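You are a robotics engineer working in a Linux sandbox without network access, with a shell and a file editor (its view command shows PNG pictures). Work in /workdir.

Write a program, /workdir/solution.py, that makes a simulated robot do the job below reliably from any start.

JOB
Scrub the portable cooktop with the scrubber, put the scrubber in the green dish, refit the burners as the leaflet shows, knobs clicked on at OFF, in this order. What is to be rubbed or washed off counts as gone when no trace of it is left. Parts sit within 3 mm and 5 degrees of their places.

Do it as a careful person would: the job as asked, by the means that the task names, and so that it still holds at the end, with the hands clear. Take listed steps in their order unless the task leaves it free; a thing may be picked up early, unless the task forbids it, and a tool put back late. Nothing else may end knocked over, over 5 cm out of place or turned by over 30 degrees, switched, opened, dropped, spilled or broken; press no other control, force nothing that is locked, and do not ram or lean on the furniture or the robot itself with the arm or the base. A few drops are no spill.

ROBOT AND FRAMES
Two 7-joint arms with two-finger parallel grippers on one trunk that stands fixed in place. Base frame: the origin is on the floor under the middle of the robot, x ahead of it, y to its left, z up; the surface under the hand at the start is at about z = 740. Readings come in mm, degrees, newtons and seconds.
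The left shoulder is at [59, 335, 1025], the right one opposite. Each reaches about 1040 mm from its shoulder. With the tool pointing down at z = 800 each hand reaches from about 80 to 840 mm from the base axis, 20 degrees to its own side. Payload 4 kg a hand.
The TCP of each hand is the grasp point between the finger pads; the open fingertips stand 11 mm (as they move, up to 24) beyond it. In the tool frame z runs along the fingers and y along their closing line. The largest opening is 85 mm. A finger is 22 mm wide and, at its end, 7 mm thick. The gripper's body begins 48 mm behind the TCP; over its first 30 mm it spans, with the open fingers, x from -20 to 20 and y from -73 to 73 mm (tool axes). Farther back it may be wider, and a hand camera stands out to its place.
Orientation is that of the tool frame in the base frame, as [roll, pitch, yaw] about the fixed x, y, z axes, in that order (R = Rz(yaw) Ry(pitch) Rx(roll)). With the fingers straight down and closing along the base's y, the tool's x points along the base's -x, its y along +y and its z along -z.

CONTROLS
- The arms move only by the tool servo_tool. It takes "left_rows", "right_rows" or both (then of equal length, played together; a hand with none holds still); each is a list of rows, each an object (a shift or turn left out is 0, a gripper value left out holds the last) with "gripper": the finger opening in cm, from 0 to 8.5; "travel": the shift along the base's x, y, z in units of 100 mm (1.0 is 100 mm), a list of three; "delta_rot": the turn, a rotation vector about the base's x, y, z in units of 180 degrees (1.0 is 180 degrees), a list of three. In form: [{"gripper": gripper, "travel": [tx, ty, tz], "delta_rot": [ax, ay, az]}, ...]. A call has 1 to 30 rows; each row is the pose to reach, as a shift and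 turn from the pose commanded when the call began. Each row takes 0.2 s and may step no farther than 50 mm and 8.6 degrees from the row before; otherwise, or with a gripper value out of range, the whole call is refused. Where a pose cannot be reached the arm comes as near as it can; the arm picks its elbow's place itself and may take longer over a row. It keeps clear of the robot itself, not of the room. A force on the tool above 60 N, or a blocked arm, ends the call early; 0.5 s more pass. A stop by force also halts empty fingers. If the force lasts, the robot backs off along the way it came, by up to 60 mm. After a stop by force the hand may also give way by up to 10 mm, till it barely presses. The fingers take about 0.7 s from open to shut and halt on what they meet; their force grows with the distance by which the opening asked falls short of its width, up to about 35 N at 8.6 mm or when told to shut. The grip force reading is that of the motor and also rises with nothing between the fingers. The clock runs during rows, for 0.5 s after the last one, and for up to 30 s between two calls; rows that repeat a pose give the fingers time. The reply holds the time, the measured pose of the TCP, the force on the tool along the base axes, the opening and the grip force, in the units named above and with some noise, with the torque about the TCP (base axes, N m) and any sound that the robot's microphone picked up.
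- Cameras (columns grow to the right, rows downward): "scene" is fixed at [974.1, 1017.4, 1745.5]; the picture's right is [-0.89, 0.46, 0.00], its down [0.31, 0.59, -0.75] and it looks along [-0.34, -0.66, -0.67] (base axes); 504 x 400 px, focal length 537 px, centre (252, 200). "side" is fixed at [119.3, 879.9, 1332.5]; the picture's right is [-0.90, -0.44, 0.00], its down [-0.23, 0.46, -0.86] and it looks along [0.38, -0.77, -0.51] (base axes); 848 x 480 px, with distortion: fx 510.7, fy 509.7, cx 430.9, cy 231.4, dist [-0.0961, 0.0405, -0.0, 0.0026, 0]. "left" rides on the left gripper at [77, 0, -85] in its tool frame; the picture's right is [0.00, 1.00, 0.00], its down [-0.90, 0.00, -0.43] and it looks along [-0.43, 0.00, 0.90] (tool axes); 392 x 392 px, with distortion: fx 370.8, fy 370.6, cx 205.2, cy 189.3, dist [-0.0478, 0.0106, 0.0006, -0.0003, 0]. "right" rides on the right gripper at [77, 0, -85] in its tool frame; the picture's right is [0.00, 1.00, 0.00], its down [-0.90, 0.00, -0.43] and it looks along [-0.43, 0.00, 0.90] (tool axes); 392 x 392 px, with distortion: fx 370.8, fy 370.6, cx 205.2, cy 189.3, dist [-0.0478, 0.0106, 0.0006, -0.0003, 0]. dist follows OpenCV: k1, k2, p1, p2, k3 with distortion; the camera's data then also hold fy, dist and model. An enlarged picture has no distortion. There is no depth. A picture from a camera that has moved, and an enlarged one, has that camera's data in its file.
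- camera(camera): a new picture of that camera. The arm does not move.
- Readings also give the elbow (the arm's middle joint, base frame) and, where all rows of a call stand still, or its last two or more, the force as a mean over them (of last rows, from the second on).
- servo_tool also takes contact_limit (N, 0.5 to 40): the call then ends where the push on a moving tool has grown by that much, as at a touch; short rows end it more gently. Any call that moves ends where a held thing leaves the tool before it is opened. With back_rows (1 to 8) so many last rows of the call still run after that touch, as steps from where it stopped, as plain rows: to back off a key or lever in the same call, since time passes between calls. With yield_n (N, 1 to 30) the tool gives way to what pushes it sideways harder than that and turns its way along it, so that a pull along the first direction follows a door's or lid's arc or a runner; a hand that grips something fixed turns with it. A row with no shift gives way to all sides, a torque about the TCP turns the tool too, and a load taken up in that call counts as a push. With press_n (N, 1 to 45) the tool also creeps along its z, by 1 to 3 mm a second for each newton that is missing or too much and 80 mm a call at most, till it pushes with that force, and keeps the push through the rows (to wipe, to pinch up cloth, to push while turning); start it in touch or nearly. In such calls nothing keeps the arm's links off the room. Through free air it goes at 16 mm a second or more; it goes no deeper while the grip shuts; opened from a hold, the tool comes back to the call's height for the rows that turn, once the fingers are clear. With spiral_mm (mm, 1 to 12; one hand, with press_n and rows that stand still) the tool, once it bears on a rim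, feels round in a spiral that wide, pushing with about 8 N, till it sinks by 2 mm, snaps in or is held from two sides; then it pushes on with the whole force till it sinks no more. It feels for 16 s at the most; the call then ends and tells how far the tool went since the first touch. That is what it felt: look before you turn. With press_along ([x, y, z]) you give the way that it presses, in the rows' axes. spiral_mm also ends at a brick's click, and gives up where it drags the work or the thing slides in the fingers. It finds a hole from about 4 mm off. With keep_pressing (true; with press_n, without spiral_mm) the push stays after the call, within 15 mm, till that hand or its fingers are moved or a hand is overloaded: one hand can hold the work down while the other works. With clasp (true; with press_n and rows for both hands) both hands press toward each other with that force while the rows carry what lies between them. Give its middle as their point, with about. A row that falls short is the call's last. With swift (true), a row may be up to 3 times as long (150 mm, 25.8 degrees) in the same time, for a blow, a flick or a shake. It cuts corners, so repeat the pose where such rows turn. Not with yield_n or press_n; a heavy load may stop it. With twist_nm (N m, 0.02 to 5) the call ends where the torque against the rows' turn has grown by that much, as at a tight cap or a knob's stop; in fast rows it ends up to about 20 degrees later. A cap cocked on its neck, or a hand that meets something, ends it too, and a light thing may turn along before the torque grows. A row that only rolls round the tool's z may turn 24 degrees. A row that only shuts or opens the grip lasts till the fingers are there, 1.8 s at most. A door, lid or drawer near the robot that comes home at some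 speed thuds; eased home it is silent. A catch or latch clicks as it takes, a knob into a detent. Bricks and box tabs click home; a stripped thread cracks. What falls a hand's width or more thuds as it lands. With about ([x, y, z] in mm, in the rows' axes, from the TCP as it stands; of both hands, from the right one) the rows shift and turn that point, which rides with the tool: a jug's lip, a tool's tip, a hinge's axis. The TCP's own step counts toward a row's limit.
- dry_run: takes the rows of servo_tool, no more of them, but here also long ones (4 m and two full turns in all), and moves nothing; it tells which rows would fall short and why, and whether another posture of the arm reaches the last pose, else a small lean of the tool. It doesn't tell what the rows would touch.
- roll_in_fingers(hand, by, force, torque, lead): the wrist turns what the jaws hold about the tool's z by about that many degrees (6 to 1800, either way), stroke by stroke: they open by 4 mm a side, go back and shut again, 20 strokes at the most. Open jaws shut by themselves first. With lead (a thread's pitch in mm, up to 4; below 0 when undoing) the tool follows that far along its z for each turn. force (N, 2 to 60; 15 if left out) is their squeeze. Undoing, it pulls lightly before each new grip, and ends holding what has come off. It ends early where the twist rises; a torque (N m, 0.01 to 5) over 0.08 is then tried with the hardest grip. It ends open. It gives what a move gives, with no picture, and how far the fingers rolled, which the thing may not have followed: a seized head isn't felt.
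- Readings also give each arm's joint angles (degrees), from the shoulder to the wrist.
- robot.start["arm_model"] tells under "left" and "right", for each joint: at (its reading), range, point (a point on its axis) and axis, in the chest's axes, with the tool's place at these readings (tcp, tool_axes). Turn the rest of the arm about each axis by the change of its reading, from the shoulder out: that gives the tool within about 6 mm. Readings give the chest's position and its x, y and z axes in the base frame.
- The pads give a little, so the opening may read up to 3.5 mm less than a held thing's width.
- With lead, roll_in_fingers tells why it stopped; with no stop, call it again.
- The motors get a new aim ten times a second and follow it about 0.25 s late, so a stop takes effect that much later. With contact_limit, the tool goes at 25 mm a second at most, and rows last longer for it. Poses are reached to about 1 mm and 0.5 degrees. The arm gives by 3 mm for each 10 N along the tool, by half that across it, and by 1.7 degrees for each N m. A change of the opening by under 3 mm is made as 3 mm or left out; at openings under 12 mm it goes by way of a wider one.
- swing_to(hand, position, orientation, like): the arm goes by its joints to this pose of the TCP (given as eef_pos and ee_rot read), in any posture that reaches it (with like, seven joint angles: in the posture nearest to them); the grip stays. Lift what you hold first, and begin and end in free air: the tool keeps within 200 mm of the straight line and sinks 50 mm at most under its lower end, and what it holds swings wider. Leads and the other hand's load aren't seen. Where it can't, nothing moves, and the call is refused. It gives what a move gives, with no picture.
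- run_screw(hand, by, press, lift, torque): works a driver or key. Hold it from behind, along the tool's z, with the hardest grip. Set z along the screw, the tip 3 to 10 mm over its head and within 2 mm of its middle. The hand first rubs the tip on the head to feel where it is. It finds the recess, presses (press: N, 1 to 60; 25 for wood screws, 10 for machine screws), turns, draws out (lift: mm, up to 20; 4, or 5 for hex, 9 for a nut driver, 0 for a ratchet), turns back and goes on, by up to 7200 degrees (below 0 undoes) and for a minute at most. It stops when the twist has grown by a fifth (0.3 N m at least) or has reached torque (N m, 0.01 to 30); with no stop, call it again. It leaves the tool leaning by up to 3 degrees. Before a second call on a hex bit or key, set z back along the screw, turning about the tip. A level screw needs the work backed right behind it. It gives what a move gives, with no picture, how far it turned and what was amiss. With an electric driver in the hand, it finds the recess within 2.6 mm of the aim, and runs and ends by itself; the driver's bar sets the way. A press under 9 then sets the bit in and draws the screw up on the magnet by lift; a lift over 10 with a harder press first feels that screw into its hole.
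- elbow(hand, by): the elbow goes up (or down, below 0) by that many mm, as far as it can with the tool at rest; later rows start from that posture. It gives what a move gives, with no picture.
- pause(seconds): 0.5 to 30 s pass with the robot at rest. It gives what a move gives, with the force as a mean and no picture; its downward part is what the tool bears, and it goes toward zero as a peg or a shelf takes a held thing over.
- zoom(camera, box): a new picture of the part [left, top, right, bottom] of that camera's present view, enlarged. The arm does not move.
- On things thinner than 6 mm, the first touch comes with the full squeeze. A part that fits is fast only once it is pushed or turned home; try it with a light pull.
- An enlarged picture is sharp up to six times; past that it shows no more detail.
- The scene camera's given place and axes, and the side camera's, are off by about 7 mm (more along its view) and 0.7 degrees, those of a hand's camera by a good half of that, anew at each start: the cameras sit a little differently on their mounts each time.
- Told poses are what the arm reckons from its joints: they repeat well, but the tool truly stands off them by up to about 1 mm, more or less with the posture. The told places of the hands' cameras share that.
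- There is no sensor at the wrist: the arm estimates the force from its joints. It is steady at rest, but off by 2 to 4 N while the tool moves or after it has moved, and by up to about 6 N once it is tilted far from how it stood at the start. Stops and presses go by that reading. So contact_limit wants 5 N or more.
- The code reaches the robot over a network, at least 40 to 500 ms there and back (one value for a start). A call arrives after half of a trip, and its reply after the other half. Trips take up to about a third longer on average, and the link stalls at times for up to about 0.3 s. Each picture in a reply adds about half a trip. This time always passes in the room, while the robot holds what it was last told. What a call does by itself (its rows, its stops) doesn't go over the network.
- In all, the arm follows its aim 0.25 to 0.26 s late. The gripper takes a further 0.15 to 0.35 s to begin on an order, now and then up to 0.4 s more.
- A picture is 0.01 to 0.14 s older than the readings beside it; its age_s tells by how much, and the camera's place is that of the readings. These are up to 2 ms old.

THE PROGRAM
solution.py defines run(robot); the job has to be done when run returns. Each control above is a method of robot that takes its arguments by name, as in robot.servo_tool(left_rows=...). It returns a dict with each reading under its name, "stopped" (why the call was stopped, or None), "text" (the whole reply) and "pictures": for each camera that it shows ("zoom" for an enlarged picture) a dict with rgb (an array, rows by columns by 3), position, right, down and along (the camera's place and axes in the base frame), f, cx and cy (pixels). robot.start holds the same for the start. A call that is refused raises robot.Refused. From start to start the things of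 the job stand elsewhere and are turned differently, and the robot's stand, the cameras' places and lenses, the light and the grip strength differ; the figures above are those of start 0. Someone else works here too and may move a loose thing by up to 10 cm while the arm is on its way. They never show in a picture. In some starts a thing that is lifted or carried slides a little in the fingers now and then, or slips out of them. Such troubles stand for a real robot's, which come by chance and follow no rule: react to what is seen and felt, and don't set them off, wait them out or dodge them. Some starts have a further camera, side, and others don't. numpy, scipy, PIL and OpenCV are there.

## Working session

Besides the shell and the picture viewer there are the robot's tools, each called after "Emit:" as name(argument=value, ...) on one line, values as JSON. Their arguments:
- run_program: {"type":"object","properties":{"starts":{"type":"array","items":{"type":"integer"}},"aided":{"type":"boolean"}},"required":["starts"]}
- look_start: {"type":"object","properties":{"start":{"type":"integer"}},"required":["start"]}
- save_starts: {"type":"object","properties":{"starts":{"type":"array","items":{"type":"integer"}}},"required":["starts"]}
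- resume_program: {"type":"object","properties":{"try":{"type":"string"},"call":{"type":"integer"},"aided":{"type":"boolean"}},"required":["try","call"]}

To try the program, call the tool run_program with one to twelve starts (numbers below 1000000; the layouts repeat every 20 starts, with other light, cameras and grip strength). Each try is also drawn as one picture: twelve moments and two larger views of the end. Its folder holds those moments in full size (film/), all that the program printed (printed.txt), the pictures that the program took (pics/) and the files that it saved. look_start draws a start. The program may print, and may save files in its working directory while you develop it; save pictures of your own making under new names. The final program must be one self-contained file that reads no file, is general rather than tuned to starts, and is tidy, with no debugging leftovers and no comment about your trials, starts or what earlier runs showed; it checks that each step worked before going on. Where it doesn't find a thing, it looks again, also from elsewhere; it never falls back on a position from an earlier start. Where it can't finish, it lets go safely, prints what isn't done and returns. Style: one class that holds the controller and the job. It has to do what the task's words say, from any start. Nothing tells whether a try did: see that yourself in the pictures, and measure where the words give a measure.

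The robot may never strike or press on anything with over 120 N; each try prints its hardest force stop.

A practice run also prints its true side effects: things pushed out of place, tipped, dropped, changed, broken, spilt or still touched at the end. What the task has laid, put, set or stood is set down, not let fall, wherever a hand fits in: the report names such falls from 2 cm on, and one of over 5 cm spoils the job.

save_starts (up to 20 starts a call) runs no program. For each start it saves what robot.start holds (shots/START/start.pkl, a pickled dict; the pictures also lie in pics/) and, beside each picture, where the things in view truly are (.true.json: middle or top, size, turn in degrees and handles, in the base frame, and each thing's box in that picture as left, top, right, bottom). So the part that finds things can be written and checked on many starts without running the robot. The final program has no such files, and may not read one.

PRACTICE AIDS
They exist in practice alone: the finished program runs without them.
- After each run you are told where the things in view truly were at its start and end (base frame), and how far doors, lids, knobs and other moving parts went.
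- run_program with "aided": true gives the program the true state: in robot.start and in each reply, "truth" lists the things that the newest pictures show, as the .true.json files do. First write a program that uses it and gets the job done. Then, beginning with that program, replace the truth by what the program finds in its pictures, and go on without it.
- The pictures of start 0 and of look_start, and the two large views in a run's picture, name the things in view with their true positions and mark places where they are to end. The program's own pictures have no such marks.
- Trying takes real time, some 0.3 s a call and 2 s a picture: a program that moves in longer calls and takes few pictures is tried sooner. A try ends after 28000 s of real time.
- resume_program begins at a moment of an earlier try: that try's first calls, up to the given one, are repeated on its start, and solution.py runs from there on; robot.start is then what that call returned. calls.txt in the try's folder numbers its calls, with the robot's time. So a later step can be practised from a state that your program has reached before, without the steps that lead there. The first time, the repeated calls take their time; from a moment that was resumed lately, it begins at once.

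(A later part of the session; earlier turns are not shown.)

```bash
cd /workdir && ls && cat base.py && cat e4.py && cat mont.py && cat pr.sh && cat geo.py | head -80
```

```text
base.py
e1.py
e2.py
e3.py
e4.py
geo.py
m1.py
m2.py
m3.py
meas.py
mont.py
o1.py
pics
pr.sh
runs
shots
solution.py
start0
tab.py
v
import numpy as np, cv2, pickle
from scipy.spatial.transform import Rotation as Rot

def rz(a): return Rot.from_euler('z', a, degrees=True).as_matrix()
def down(yaw=0., lean=0.):
    return rz(yaw) @ Rot.from_euler('y', -lean, degrees=True).as_matrix() @ np.diag([-1., 1., -1.])
def wrap(a, p=360.): return (a + p/2) % p - p/2
SH = {'left': np.array([59., 335, 1025]), 'right': np.array([59., -335, 1025])}
SIDE = {'left': 1, 'right': -1}
class X:
    def __init__(s, robot):
        s.r = robot; s.last = robot.start; s.n = 0; s.data = {}
    def pose(s, h): return np.array(s.last[h+'_eef_pos']), Rot.from_euler('xyz', s.last[h+'_ee_rot'], degrees=True).as_matrix()
    def yaw(s, h):
        y = s.pose(h)[1][:, 1]; return np.degrees(np.arctan2(-y[0], y[1]))
    def az(s, h, p): d = np.array(p) - SH[h]; return np.degrees(np.arctan2(d[1], d[0]))
    def show(s, h, tag):
        L = s.last
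        extra = [l for l in L['text'].split('\n') if not l.startswith(('t:', 'left_', 'right_', 'chest', 'left joints', 'right joints'))]
        print(tag, h, L[h+'_eef_pos'], L[h+'_ee_rot'], 'F', L[h+'_contact_force'], 'T', L[h+'_torque'], 'w', L[h+'_width'], L[h+'_grasp_force'], 'q', [int(q) for q in L[h+'_joint angles']], L['stopped'], L['t'], extra)
    def move(s, h, p, yaw=None, lean=0., grip=None, step=45., hold=0, **kw):
        p0, R0 = s.pose(h); y0 = s.yaw(h); p = np.array(p, float)
        yaw = y0 if yaw is None else yaw
        q = s.last[h+'_joint angles'][6] + SIDE[h]*(s.az(h, p) - s.az(h, p0))
        dy = min((wrap(yaw-y0)+k for k in (-360, 0, 360)), key=lambda d: abs(q - SIDE[h]*d))
        tilt = Rot.from_matrix(R0.T @ down(y0+0, lean)).as_rotvec()
        n = int(max(1, np.ceil(np.linalg.norm(p-p0)/step), np.ceil(np.hypot(dy, np.degrees(np.linalg.norm(tilt)))/8.)))
        P = [(p0+(p-p0)*i/n, rz(dy*i/n) @ R0 @ Rot.from_rotvec(tilt*i/n).as_matrix()) for i in range(1, n+1)]
        P += [P[-1]]*hold
        pa, Ra = p0, R0
        for k in range(0, len(P), 20):
            rows = []
            for pp, RR in P[k:k+20]:
                row = {'travel': ((pp-pa)/100).tolist(), 'delta_rot': (Rot.from_matrix(RR @ Ra.T).as_rotvec()/np.pi).tolist()}
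                if grip is not None: row['gripper'] = grip/10
                rows.append(row)
            s.last = s.r.servo_tool(**{h+'_rows': rows}, **kw); pa, Ra = pp, RR
            if s.last['stopped'] or 'out of reach' in s.last['text']: break
        s.show(h, f'move {np.round(p,1).tolist()} {yaw:.0f} ->')
        return s.last
    def grip(s, h, w, n=1):
        s.last = s.r.servo_tool(**{h+'_rows': [{'gripper': w/10}]*n}); s.show(h, f'grip {w}')
    def keep(s, name, r, key, h):
        pic = dict(r['pictures'][key]); pic['hand'] = h; pic['tool'] = s.pose(h); pic['truth'] = r.get('truth'); pic['width'] = s.last[h+'_width']
        cv2.imwrite(f'x_{name}.png', pic['rgb'][..., ::-1]); pickle.dump(pic, open(f'x_{name}.pkl', 'wb'))
    def cam(s, h, name):
        s.keep(name, s.r.camera(camera=h), h, h)
    def zoom(s, h, box, name):
        s.keep(name, s.r.zoom(camera=h, box=[int(b) for b in box]), 'zoom', h)
    def proj(s, h, P):
        p, R = s.pose(h)
        c = p + R @ np.array([77., 0, -85]); d = R.T @ (np.array(P, float) - c)
        z = d @ [-.431, 0, .902]
        return np.array([205.2 + 370.8*d[1]/z, 189.3 + 370.8*(d @ [-.902, 0, -.431])/z]), z
    def zat(s, h, P, size, name):
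        (u, v), z = s.proj(h, P); a = min(196, max(33, size/2*370.8/z))
        u = np.clip(u, a, 392-a); v = np.clip(v, a, 392-a)
        return s.zoom(h, [u-a, v-a, u+a, v+a], name)
    def look(s, h, target, dist, yaw=0., lean=0.):
        R = down(yaw, lean)
        return s.move(h, np.array(target) - R @ np.array([-.431, 0, .902])*dist - R @ np.array([77., 0, -85]), yaw, lean, hold=1)
    def pause(s, h, t=.5):
        s.last = s.r.pause(seconds=t); s.show(h, 'pause')
def ext(w): return 11 + np.sqrt(56.7**2 - (w/2-5.5)**2) - 43
def U(a): return np.array([np.cos(np.radians(a)), np.sin(np.radians(a)), 0])
def run(robot):
    x = X(robot)
    T = robot.start['truth']; pickle.dump(T, open('x_truth.pkl','wb'))
    ck = [t for t in T if t['name']=='portable cooktop'][0]['centre']
    def over(h, px, py, name):
        R = down(180, -25.5)
        x.move(h, np.array([px, py, 1310]) - R @ [77, 0, -85], 180, -25.5, hold=1); x.cam(h, name)
    x.move('right', [380, -380, 1120], -90)
    over('left', 480, 60, 'mid')
    over('left', ck[0]+170, ck[1], 'far')
    over('left', ck[0]+30, ck[1]+360, 'left')
    over('right', ck[0]+30, ck[1]-380, 'right')
import cv2,numpy as np,sys
def mont(ims,cols,scale=1):
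    h=max(i.shape[0] for i in ims);w=max(i.shape[1] for i in ims)
    rows=(len(ims)+cols-1)//cols
    M=np.zeros((rows*h,cols*w,3),np.uint8)
    for k,i in enumerate(ims):
        M[k//cols*h:k//cols*h+i.shape[0],k%cols*w:k%cols*w+i.shape[1]]=i
    if scale!=1: M=cv2.resize(M,None,fx=scale,fy=scale,interpolation=cv2.INTER_AREA if scale<1 else cv2.INTER_CUBIC)
    return M
if __name__=='__main__':
    out,cols,scale=sys.argv[1],int(sys.argv[2]),float(sys.argv[3])
    ims=[]
    for f in sys.argv[4:]:
        i=cv2.imread(f); cv2.putText(i,'/'.join(f.split('/')[-3::2])[-28:],(3,12),0,0.4,(0,255,255),1); ims.append(i)
    cv2.imwrite(out,mont(ims,cols,scale))
#!/bin/bash
# last run's print
d=$(ls -d runs/*/ | tail -1); cut -c1-${1:-260} $d/printed.txt
import pickle,cv2,numpy as np,glob
from scipy.spatial.transform import Rotation as Rot
from scipy.optimize import least_squares
R='runs/005_start0'
def L(n): return pickle.load(open(f'{R}/x_{n}.pkl','rb'))
def cam(p,cal):
    M=np.array([p['right'],p['down'],p['along']]); U,_,V=np.linalg.svd(M); M=U@V
    return np.array(p['position'])+M.T@cal[:3], Rot.from_rotvec(np.radians(cal[3:6])).as_matrix()@M
def proj(p,cal,P):
    C,M=cam(p,cal); d=(np.array(P)-C)@M.T
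    return np.stack([p['cx']+p['f']*d[...,0]/d[...,2],p['cy']+p['f']*d[...,1]/d[...,2]],-1)
def back(p,cal,uv,z):
    C,M=cam(p,cal); uv=np.array(uv,float)
    d=np.stack([(uv[...,0]-p['cx'])/p['f'],(uv[...,1]-p['cy'])/p['f'],np.ones(uv.shape[:-1])],-1)@M
    return C+d*((z-C[2])/d[...,2])[...,None]
def blobs(m):
    cs,_=cv2.findContours(m.astype(np.uint8),cv2.RETR_EXTERNAL,cv2.CHAIN_APPROX_NONE); out=[]
    for c in cs:
        if len(c)<15: continue
        (x,y),(a,b),t=cv2.fitEllipse(c); A=cv2.contourArea(c)
        mm=np.zeros(m.shape,np.uint8); cv2.drawContours(mm,[c],-1,1,-1)
        if a*b>0 and abs(A/(np.pi*a*b/4)-1)<.04 and m[mm>0].mean()>.97:
            yy,xx=np.nonzero(mm); out.append((xx.mean(),yy.mean(),max(a,b),min(a,b)))
    return out
if __name__=='__main__':
    obs=[]
    for k in range(12):
        for j,(nm,idx) in enumerate([('blz' if k<8 else 'bsz',0),('sl' if k<8 else 'ss',1)]):
            p=L(f'{nm}{k}'); im=cv2.GaussianBlur(p['rgb'].astype(np.float32),(0,0),1)
            if j==0: s=im[...,0]-im[...,2]; m=s>(np.median(s)+s.max())/2
            else: s=im.min(2); m=s>(np.median(s)+np.percentile(s,99.7))/2*1.0
            b=[q for q in blobs(m) if 12<q[2]<40]
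            print(nm,k,np.round(b,1).tolist(),p['f'],p['cx'],p['cy'])
            if len(b)==1 and k not in (2,6,10): obs.append((p,idx+(2 if k>=8 else 0),np.array(b[0][:2]),k))
    for off in (0,0.5):
        def res(x):
            P=x[6:].reshape(4,3)
            return np.concatenate([(proj(p,x[:6],P[i])-(uv+off))/p['f']*280 for p,i,uv,k in obs]+[x[:3]/40,x[3:6]/4])
        x0=np.r_[np.zeros(6),615,200,795,495,240,792,615,0,795,495,-40,792]
        r=least_squares(res,x0,loss='soft_l1',f_scale=.5); print(off,np.round(r.x[:6],2),np.round(r.x[6:].reshape(4,3),2),r.cost)
    for o,e in zip(obs,r.fun.reshape(-1,2)): print(o[3],o[1],np.round(e,2))
    for k in range(0,12,3):
        p=L(f'c{k}'); t,Rt=p['tool']; print(np.round(Rt.T@(p['position']-t),2), np.round(Rt.T@p['along'],4), np.round(Rt.T@p['right'],4))
```

View /workdir/v/a.png

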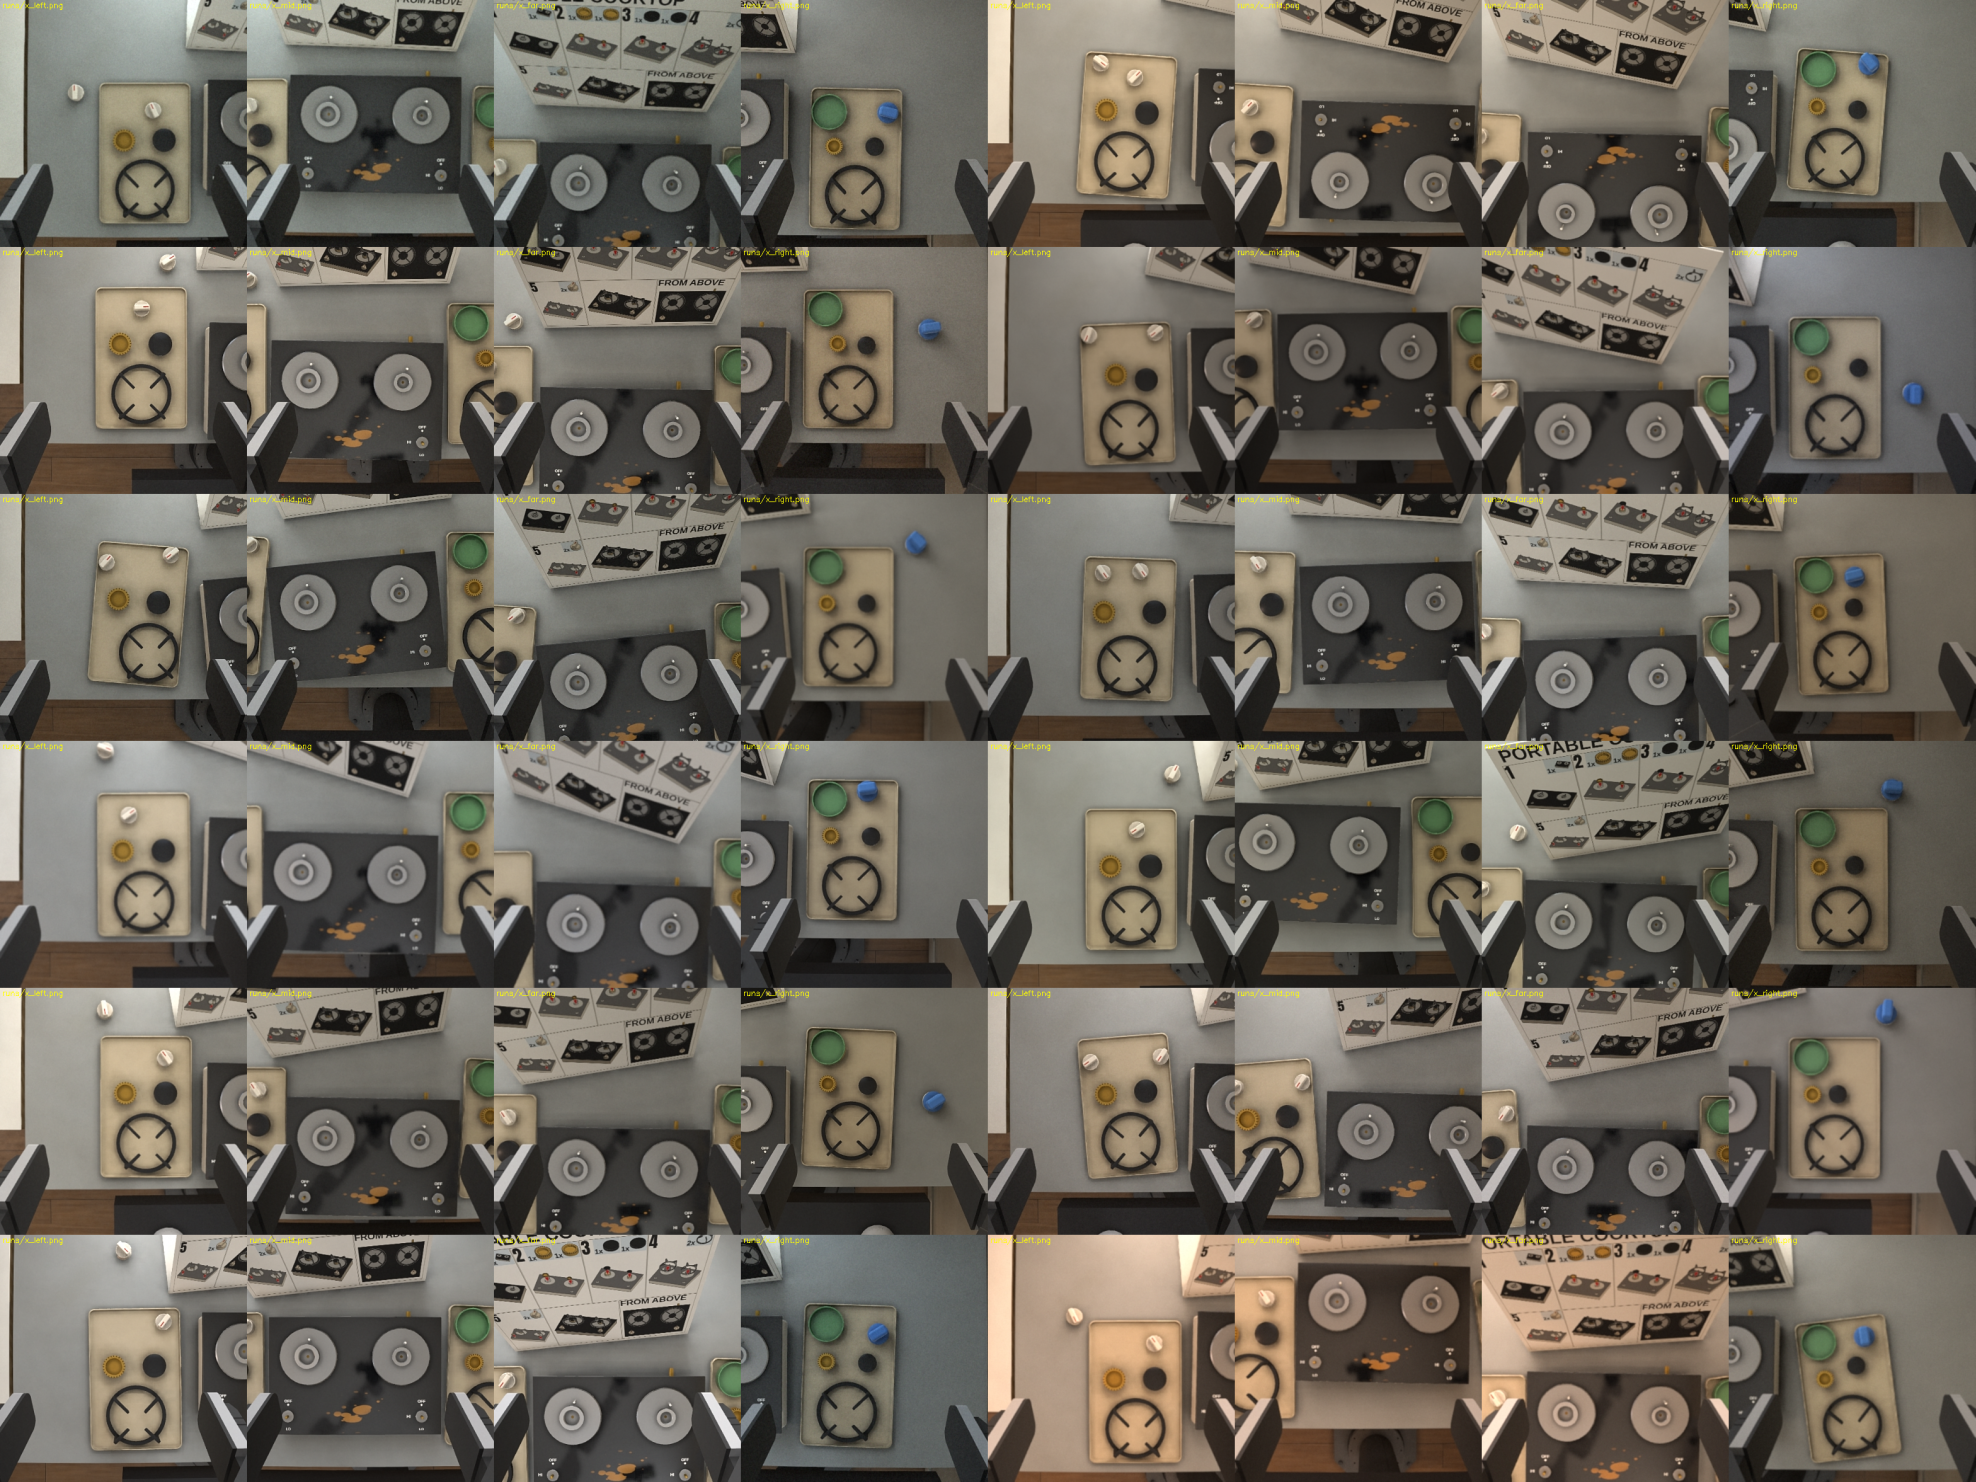

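```bash
cd /workdir && cat e3.py && R=runs/007_start0; ls $R/x_*.png | wc -l; python mont.py v/a.png 6 0.8 $(for p in lh sc sul kn0; do for s in c pre held over near done; do f=$R/x_${p}_$s.png; [ -f $f ] && echo $f || echo $R/x_${p}_tgt.png; done; done)
```

```text
def run(robot):
    x = X(robot)
    T = robot.start['truth']
    def th(n): return [t for t in T if t['name']==n and 'centre' in t]
    ck = th('portable cooktop')[0]; cy=ck['yaw']+90; b=U(cy); l=U(cy+90); O=np.array([*ck['centre'][:2],803])+34.3*b
    PARK={'left':([400,450,1050],90),'right':([380,-350,1050],-90)}
    x.move('right',*PARK['right']); x.move('left',*PARK['left'])
    Z=np.array([0,0,1.])
    def pp(h,t,name,w,tip,yaw,dst,dyaw,off=0,size=80,op=22,press=None):
        p=np.array([*t['centre'][:2],t['foot_top_z'][0]]); g=tip+ext(w)
        c=p.copy(); p=p-U(yaw)*off; cd=dst.copy(); dst=dst-U(dyaw)*off
        x.move(h,p+Z*(g+130),yaw,grip=min(85,w+op)); x.pause(h); x.cam(h,name+'_c'); x.zat(h,c+Z*12,size,name+'_pre')
        x.move(h,p+Z*(g+35),yaw); x.pause(h); x.zat(h,c+Z*12,size,name+'_low')
        x.move(h,p+Z*g,yaw); x.grip(h,0); x.cam(h,name+'_shut')
        x.move(h,p+Z*(g+40),yaw); x.pause(h); x.zat(h,c+Z*50,size,name+'_held')
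        x.move(h,np.r_[p[:2],870+g],yaw)
        x.move(h,np.r_[dst[:2],870+g],dyaw)
        x.move(h,dst+Z*(g+40),dyaw); x.pause(h); x.cam(h,name+'_over'); x.zat(h,cd+Z*50,size,name+'_held2'); x.zat(h,cd,max(size,150 if not press else 70),name+'_tgt')
        x.move(h,dst+Z*(g+14),dyaw); x.pause(h); x.cam(h,name+'_near')
        x.move(h,dst+Z*(g-4),dyaw,contact_limit=6,step=3); print('   base z',x.pose(h)[0][2]-g)
        if press:
            x.last=robot.servo_tool(**{h+'_rows':[{'travel':[0,0,0]}]*10},press_n=press); x.show(h,'press'); print('   base z',x.pose(h)[0][2]-g)
        x.cam(h,name+'_seated')
        x.grip(h,min(85,w+op)); x.cam(h,name+'_open')
        x.move(h,dst+Z*(g+70),dyaw); x.pause(h); x.zat(h,cd+Z*12,size,name+'_done')
        print([(q['name'],q['centre'],q['yaw'],q['tilt'],q['foot_top_z']) for q in robot.camera(camera=h)['truth'] if q['name']==t['name']])
        x.move(h,np.r_[dst[:2],950],dyaw)
    BL,BS=O+100*l,O-100*l
    pp('left',th('large burner head')[0],'lh',52,9.5,180,BL+Z*8,180); x.move('left',*PARK['left'])
    pp('right',th('small burner head')[0],'sh',40,9.5,180,BS+Z*8,180)
    pp('right',th('small burner cap')[0],'sc',44,5.5,180,BS+Z*24,180); x.move('right',*PARK['right'])
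    pp('left',th('large burner cap')[0],'lc',56,5.5,180,BL+Z*24,180)
    for t in th('pan support'):
        h='left' if t['centre'][1]>100 else 'right'
        s=SIDE[h]
        pp(h,t,'su'+h[0],6,36,180+wrap(t['yaw']+45*s,180),BL if s>0 else BS,180+cy-45*s,off=44,size=200,op=24); x.move(h,*PARK[h])
    for i,t in enumerate(th('burner knob')):
        m=t['yaw']+90
        pp('left',t,f'kn{i}',12,15.5,m+180,O-130.5*b+145*l*(1-2*i)+Z*3,cy+180,size=60,press=20)
    x.move('left',*PARK['left'])
96
```

View /workdir/v/a.png

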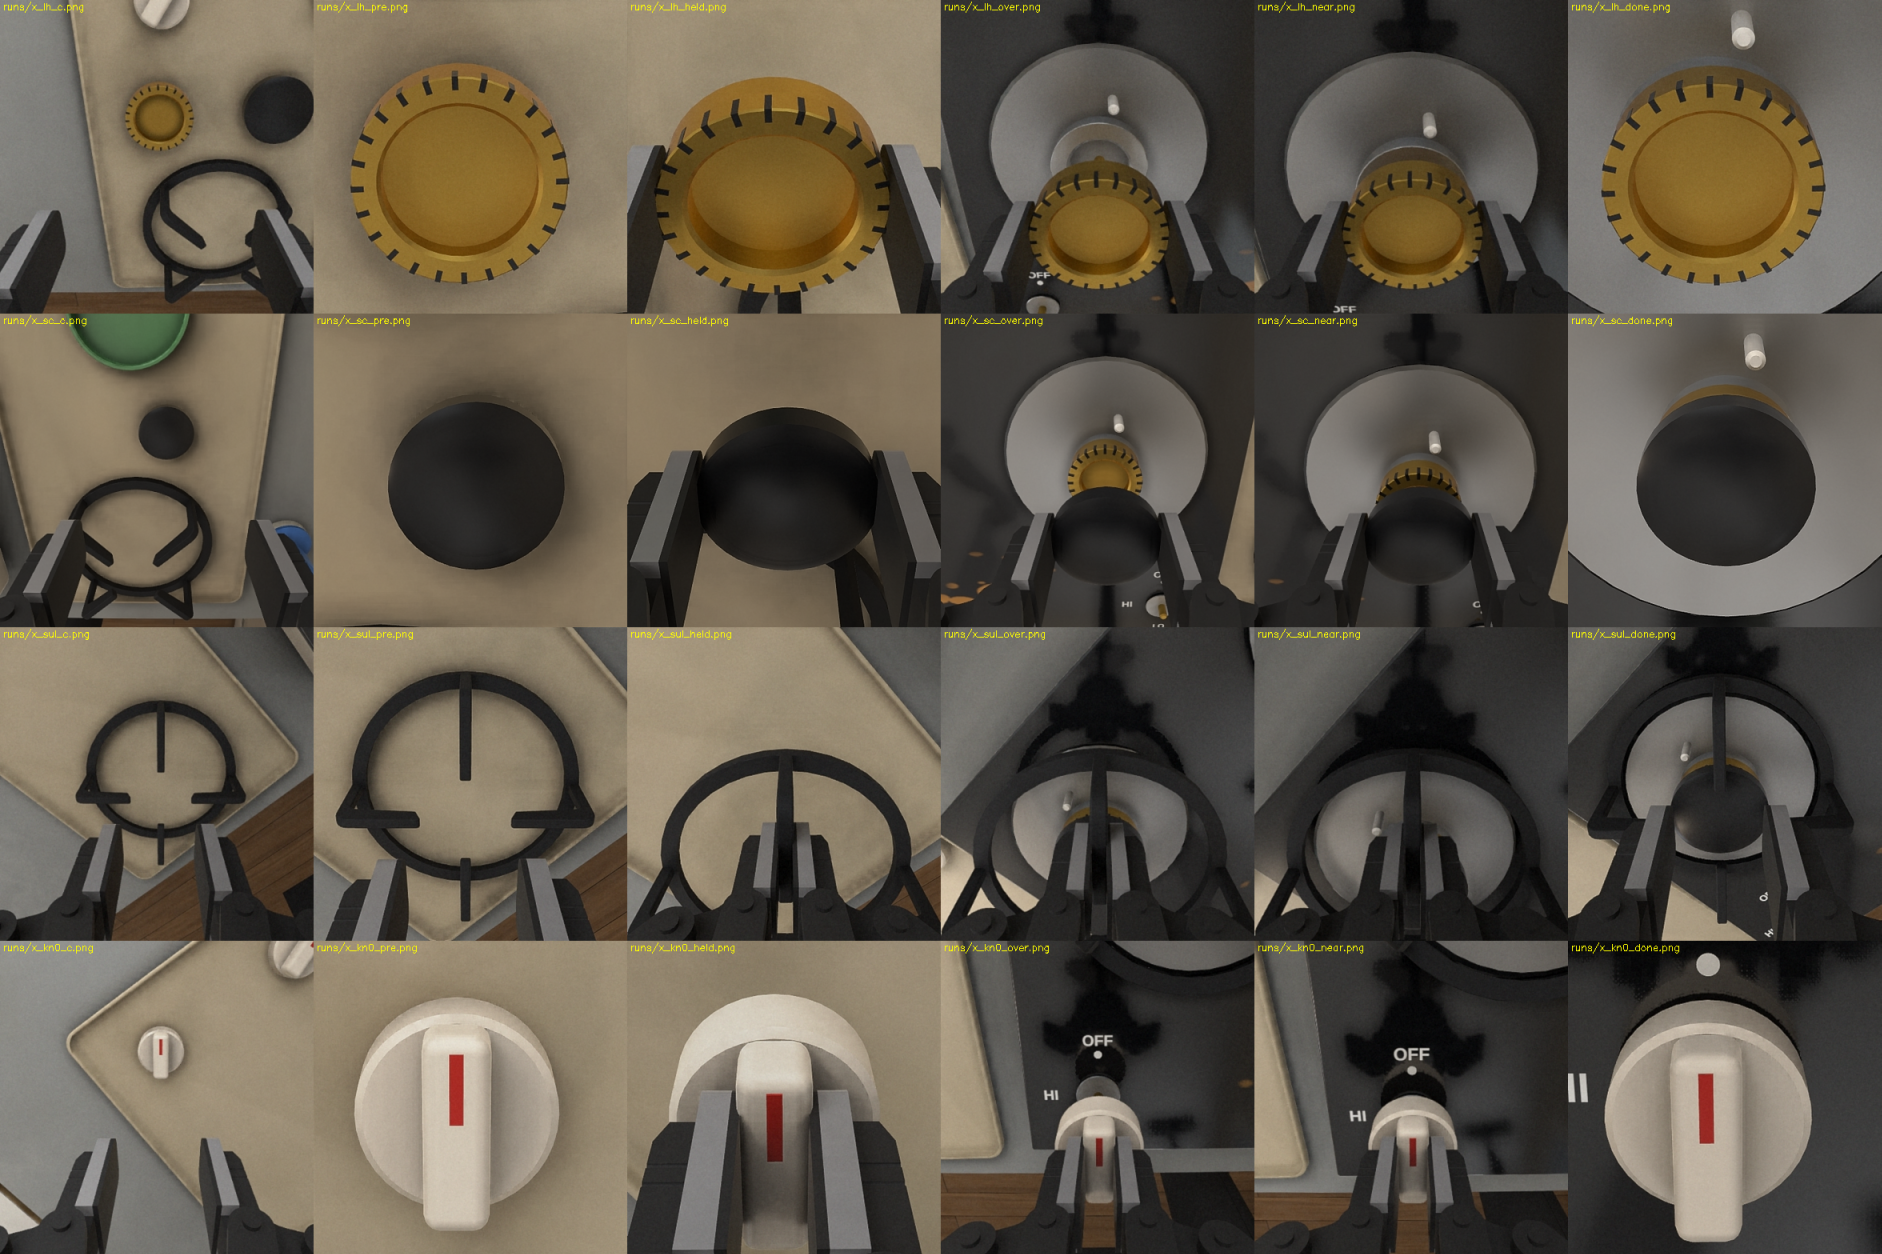

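```bash
cd /workdir && python - <<'E'
import pickle,json,glob,re,numpy as np
s=pickle.load(open('shots/0/start.pkl','rb'))
print(s.keys()); print(s['arm_model']['left'])
for i in range(20):
    T={}
    for f in glob.glob(f'shots/{i}/pics/*.true.json'):
        d=json.load(open(f)); 
        for t in (d if isinstance(d,list) else d.get('things',d.get('truth'))): T[(t['name'],tuple(t.get('centre',[])))]=t
    s=pickle.load(open(f'shots/{i}/start.pkl','rb'))
    ck=[t for t in T.values() if t['name']=='portable cooktop'][0]
    print(i,ck['foot_top_z'],s['chest position'],[int(v) for v in s['left_eef_pos']],[int(v) for v in s['left_joint angles']],[int(v) for v in s['right_eef_pos']],[int(v) for v in s['right_joint angles']])
E
for d in runs/008_start{21,25,29,36}; do echo $d; grep -o "move \[[^]]*\] [-0-9]* -> [a-z]*\|q \[[^]]*\]\|reach" $d/printed.txt | paste -sd' ' | cut -c1-700; done
```

```text
dict_keys(['stopped', 'text', 't', 'left_eef_pos', 'left_ee_rot', 'left_contact_force', 'left_torque', 'left_width', 'left_grasp_force', 'left_joint angles', 'left_elbow', 'right_eef_pos', 'right_ee_rot', 'right_contact_force', 'right_torque', 'right_width', 'right_grasp_force', 'right_joint angles', 'right_elbow', 'chest position', 'chest axes', 'pictures', 'arm_model'])
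{'at': [-10.26, 15.06, -21.2, 90.25, 5.58, 75.75, 168.33], 'range': [[-175.0, 175.0], [-126.0, 126.0], [-175.0, 175.0], [2.0, 145.0], [-175.0, 175.0], [-117.0, 117.0], [-175.0, 175.0]], 'point': [[60.0, 330.0, -128.4], [59.0, 335.3, 0.0], [111.7, 351.3, 203.2], [164.4, 354.8, 406.9], [361.1, 307.8, 356.1], [461.6, 286.9, 330.0], [461.5, 286.7, 162.6]], 'axis': [[0.0, 0.0, -1.0], [-0.1781, 0.984, 0.0], [0.2557, 0.0463, 0.9656], [0.1776, 0.9796, -0.094], [0.9492, -0.1957, -0.2465], [0.202, 0.9794, 0.0003], [-0.0003, 0.0003, -1.0]], 'slides': [False, False, False, False, False, False, False], 'tcp': [461.5, 286.8, 20.5], 'tool_axes': [[-1.0, -0.0003, 0.0003], [-0.0003, 1.0, 0.0003], [-0.0003, 0.0003, -1.0]]}
0 [740.0, 827.0] [-0.1, -0.1, 1024.8] [461, 286, 1045] [-10, 15, -21, 90, 5, 75, 168] [437, -140, 1119] [2, 18, -34, 74, 10, 90, 144]
1 [740.0, 827.0] [-0.1, 0.0, 1024.8] [509, 269, 1039] [-14, 23, -33, 81, 13, 78, 160] [500, -211, 1044] [-18, 30, -55, 79, 24, 82, 143]
2 [740.0, 827.0] [-0.1, 0.1, 1024.8] [413, 200, 1105] [2, 9, -21, 85, 3, 85, 156] [431, -159, 1097] [-8, 18, -45, 81, 13, 86, 142]
3 [740.0, 827.0] [-0.1, -0.2, 1025.0] [433, 154, 1121] [7, 15, -24, 76, 6, 89, 148] [474, -265, 1092] [-35, 30, -75, 79, 29, 91, 143]
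4 [740.0, 827.0] [-0.1, 0.1, 1024.6] [483, 247, 1064] [-20, 23, -47, 81, 16, 82, 153] [442, -126, 1124] [7, 19, -31, 71, 9, 91, 143]
5 [740.0, 827.0] [0.0, -0.0, 1024.8] [457, 293, 1098] [55, 20, 73, 85, -19, 88, -163] [425, -174, 1135] [-2, 14, -34, 76, 8, 91, 149]
6 [740.0, 827.0] [0.0, -0.0, 1025.0] [497, 217, 1034] [-20, 30, -57, 82, 25, 81, 142] [507, -193, 1048] [-10, 28, -45, 77, 20, 82, 145]
7 [740.0, 827.0] [0.1, 0.0, 1024.8] [473, 265, 1065] [-8, 16, -23, 84, 6, 80, 164] [446, -110, 1052] [7, 22, -32, 81, 12, 79, 139]
8 [740.0, 827.0] [-0.1, -0.1, 1024.9] [525, 139, 1030] [1, 32, -36, 72, 18, 81, 143] [471, -272, 1083] [-38, 34, -82, 81, 34, 92, 138]
9 [740.0, 827.0] [0.1, 0.1, 1025.2] [464, 282, 1094] [-37, 25, -67, 81, 23, 88, 150] [365, -88, 1134] [35, 10, -3, 78, 0, 90, 141]
10 [740.0, 827.0] [-0.0, -0.0, 1024.7] [502, 207, 1052] [-3, 23, -28, 78, 11, 80, 154] [429, -163, 1073] [-8, 18, -44, 85, 12, 81, 143]
11 [740.0, 827.0] [0.0, -0.1, 1024.6] [400, 225, 1125] [5, 6, -13, 85, 1, 88, 161] [447, -104, 1038] [7, 23, -33, 82, 12, 77, 138]
12 [740.0, 827.0] [0.2, -0.0, 1024.7] [413, 200, 1082] [-10, 12, -38, 88, 7, 81, 151] [441, -130, 1134] [7, 18, -30, 70, 9, 93, 144]
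13 [740.0, 827.0] [-0.1, 0.1, 1024.7] [444, 115, 1048] [4, 22, -36, 82, 13, 79, 138] [483, -248, 1079] [-29, 30, -68, 79, 27, 88, 143]
14 [740.0, 827.0] [-0.2, -0.1, 1025.0] [418, 189, 1117] [0, 11, -27, 81, 5, 87, 153] [417, -193, 1089] [-16, 14, -49, 86, 11, 83, 147]
15 [740.0, 827.0] [-0.2, -0.1, 1024.9] [540, 54, 1108] [21, 36, -20, 44, 12, 99, 143] [443, -314, 1105] [-49, 28, -83, 83, 28, 92, 147]
16 [740.0, 827.0] [-0.1, -0.0, 1024.8] [465, 281, 1082] [-38, 27, -72, 82, 26, 88, 147] [441, -129, 1054] [1, 21, -37, 83, 13, 79, 140]
17 [740.0, 827.0] [0.0, -0.1, 1025.0] [430, 163, 1100] [-3, 16, -37, 80, 9, 86, 146] [474, -264, 1078] [-36, 34, -80, 81, 34, 91, 138]
18 [740.0, 827.0] [0.0, 0.0, 1024.9] [440, 130, 1110] [7, 18, -29, 75, 8, 88, 144] [470, -271, 1084] [-38, 34, -82, 81, 34, 92, 139]
19 [740.0, 827.0] [0.1, 0.0, 1024.8] [449, 96, 1109] [16, 21, -22, 70, 7, 89, 142] [481, -253, 1040] [-32, 33, -71, 85, 31, 83, 140]
runs/008_start21
move [380.0, -380.0, 1120.0] -90 -> right q [-46, 3, -39, 90, 1, 87, 97] move [447.1, 60.0, 1200.1] 180 -> left q [31, 9, -18, 74, 22, 80, -50] move [596.1, 66.0, 1200.1] 180 -> left q [25, 25, -14, 51, 21, 83, -36] move [456.1, 426.0, 1200.1] 180 -> left q [-12, -4, 6, 88, -8, 72, 20] move [456.1, -314.0, 1200.1] 180 -> right q [-51, -8, -44, 88, -9, 72, 7]
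runs/008_start25
move [380.0, -380.0, 1120.0] -90 -> right q [-28, 1, -20, 91, 0, 87, 98] move [447.1, 60.0, 1200.1] 180 -> left q [40, 8, -7, 75, 19, 79, -48] move [550.1, 106.0, 1200.1] 180 -> left q [29, 15, -3, 65, 14, 77, -33] move [410.1, 466.0, 1200.1] 180 -> left q [2, -9, 27, 91, -6, 74, 26] move [410.1, -274.0, 1200.1] 180 -> right q [-35, -14, -32, 93, -9, 73, 1]
runs/008_start29
move [380.0, -380.0, 1120.0] -90 -> right q [-29, 1, -20, 91, 0, 87, 98] move [447.1, 60.0, 1200.1] 180 -> left q [176, -12, 118, 76, 31, 82, -55] move [555.1, 114.0, 1200.1] 180 -> left q [167, -24, 111, 67, 42, 85, -48] move [415.1, 474.0, 1200.1] 180 -> left q [75, -36, 51, 91, 37, 86, -17] move [415.1, -266.0, 1200.1] 180 -> right q [-33, -13, -34, 92, -6, 73, -1]
runs/008_start36
move [380.0, -380.0, 1120.0] -90 -> right q [-35, 2, -26, 90, 1, 87, 98] move [447.1, 60.0, 1200.1] 180 -> left q [37, 8, -10, 74, 20, 80, -49] move [577.1, 96.0, 1200.1] 180 -> left q [27, 19, -6, 59, 16, 79, -33] move [437.1, 456.0, 1200.1] 180 -> left q [-5, -6, 18, 89, -8, 73, 25] move [437.1, -284.0, 1200.1] 180 -> right q [-38, -10, -36, 90, -7, 72, 1]
```

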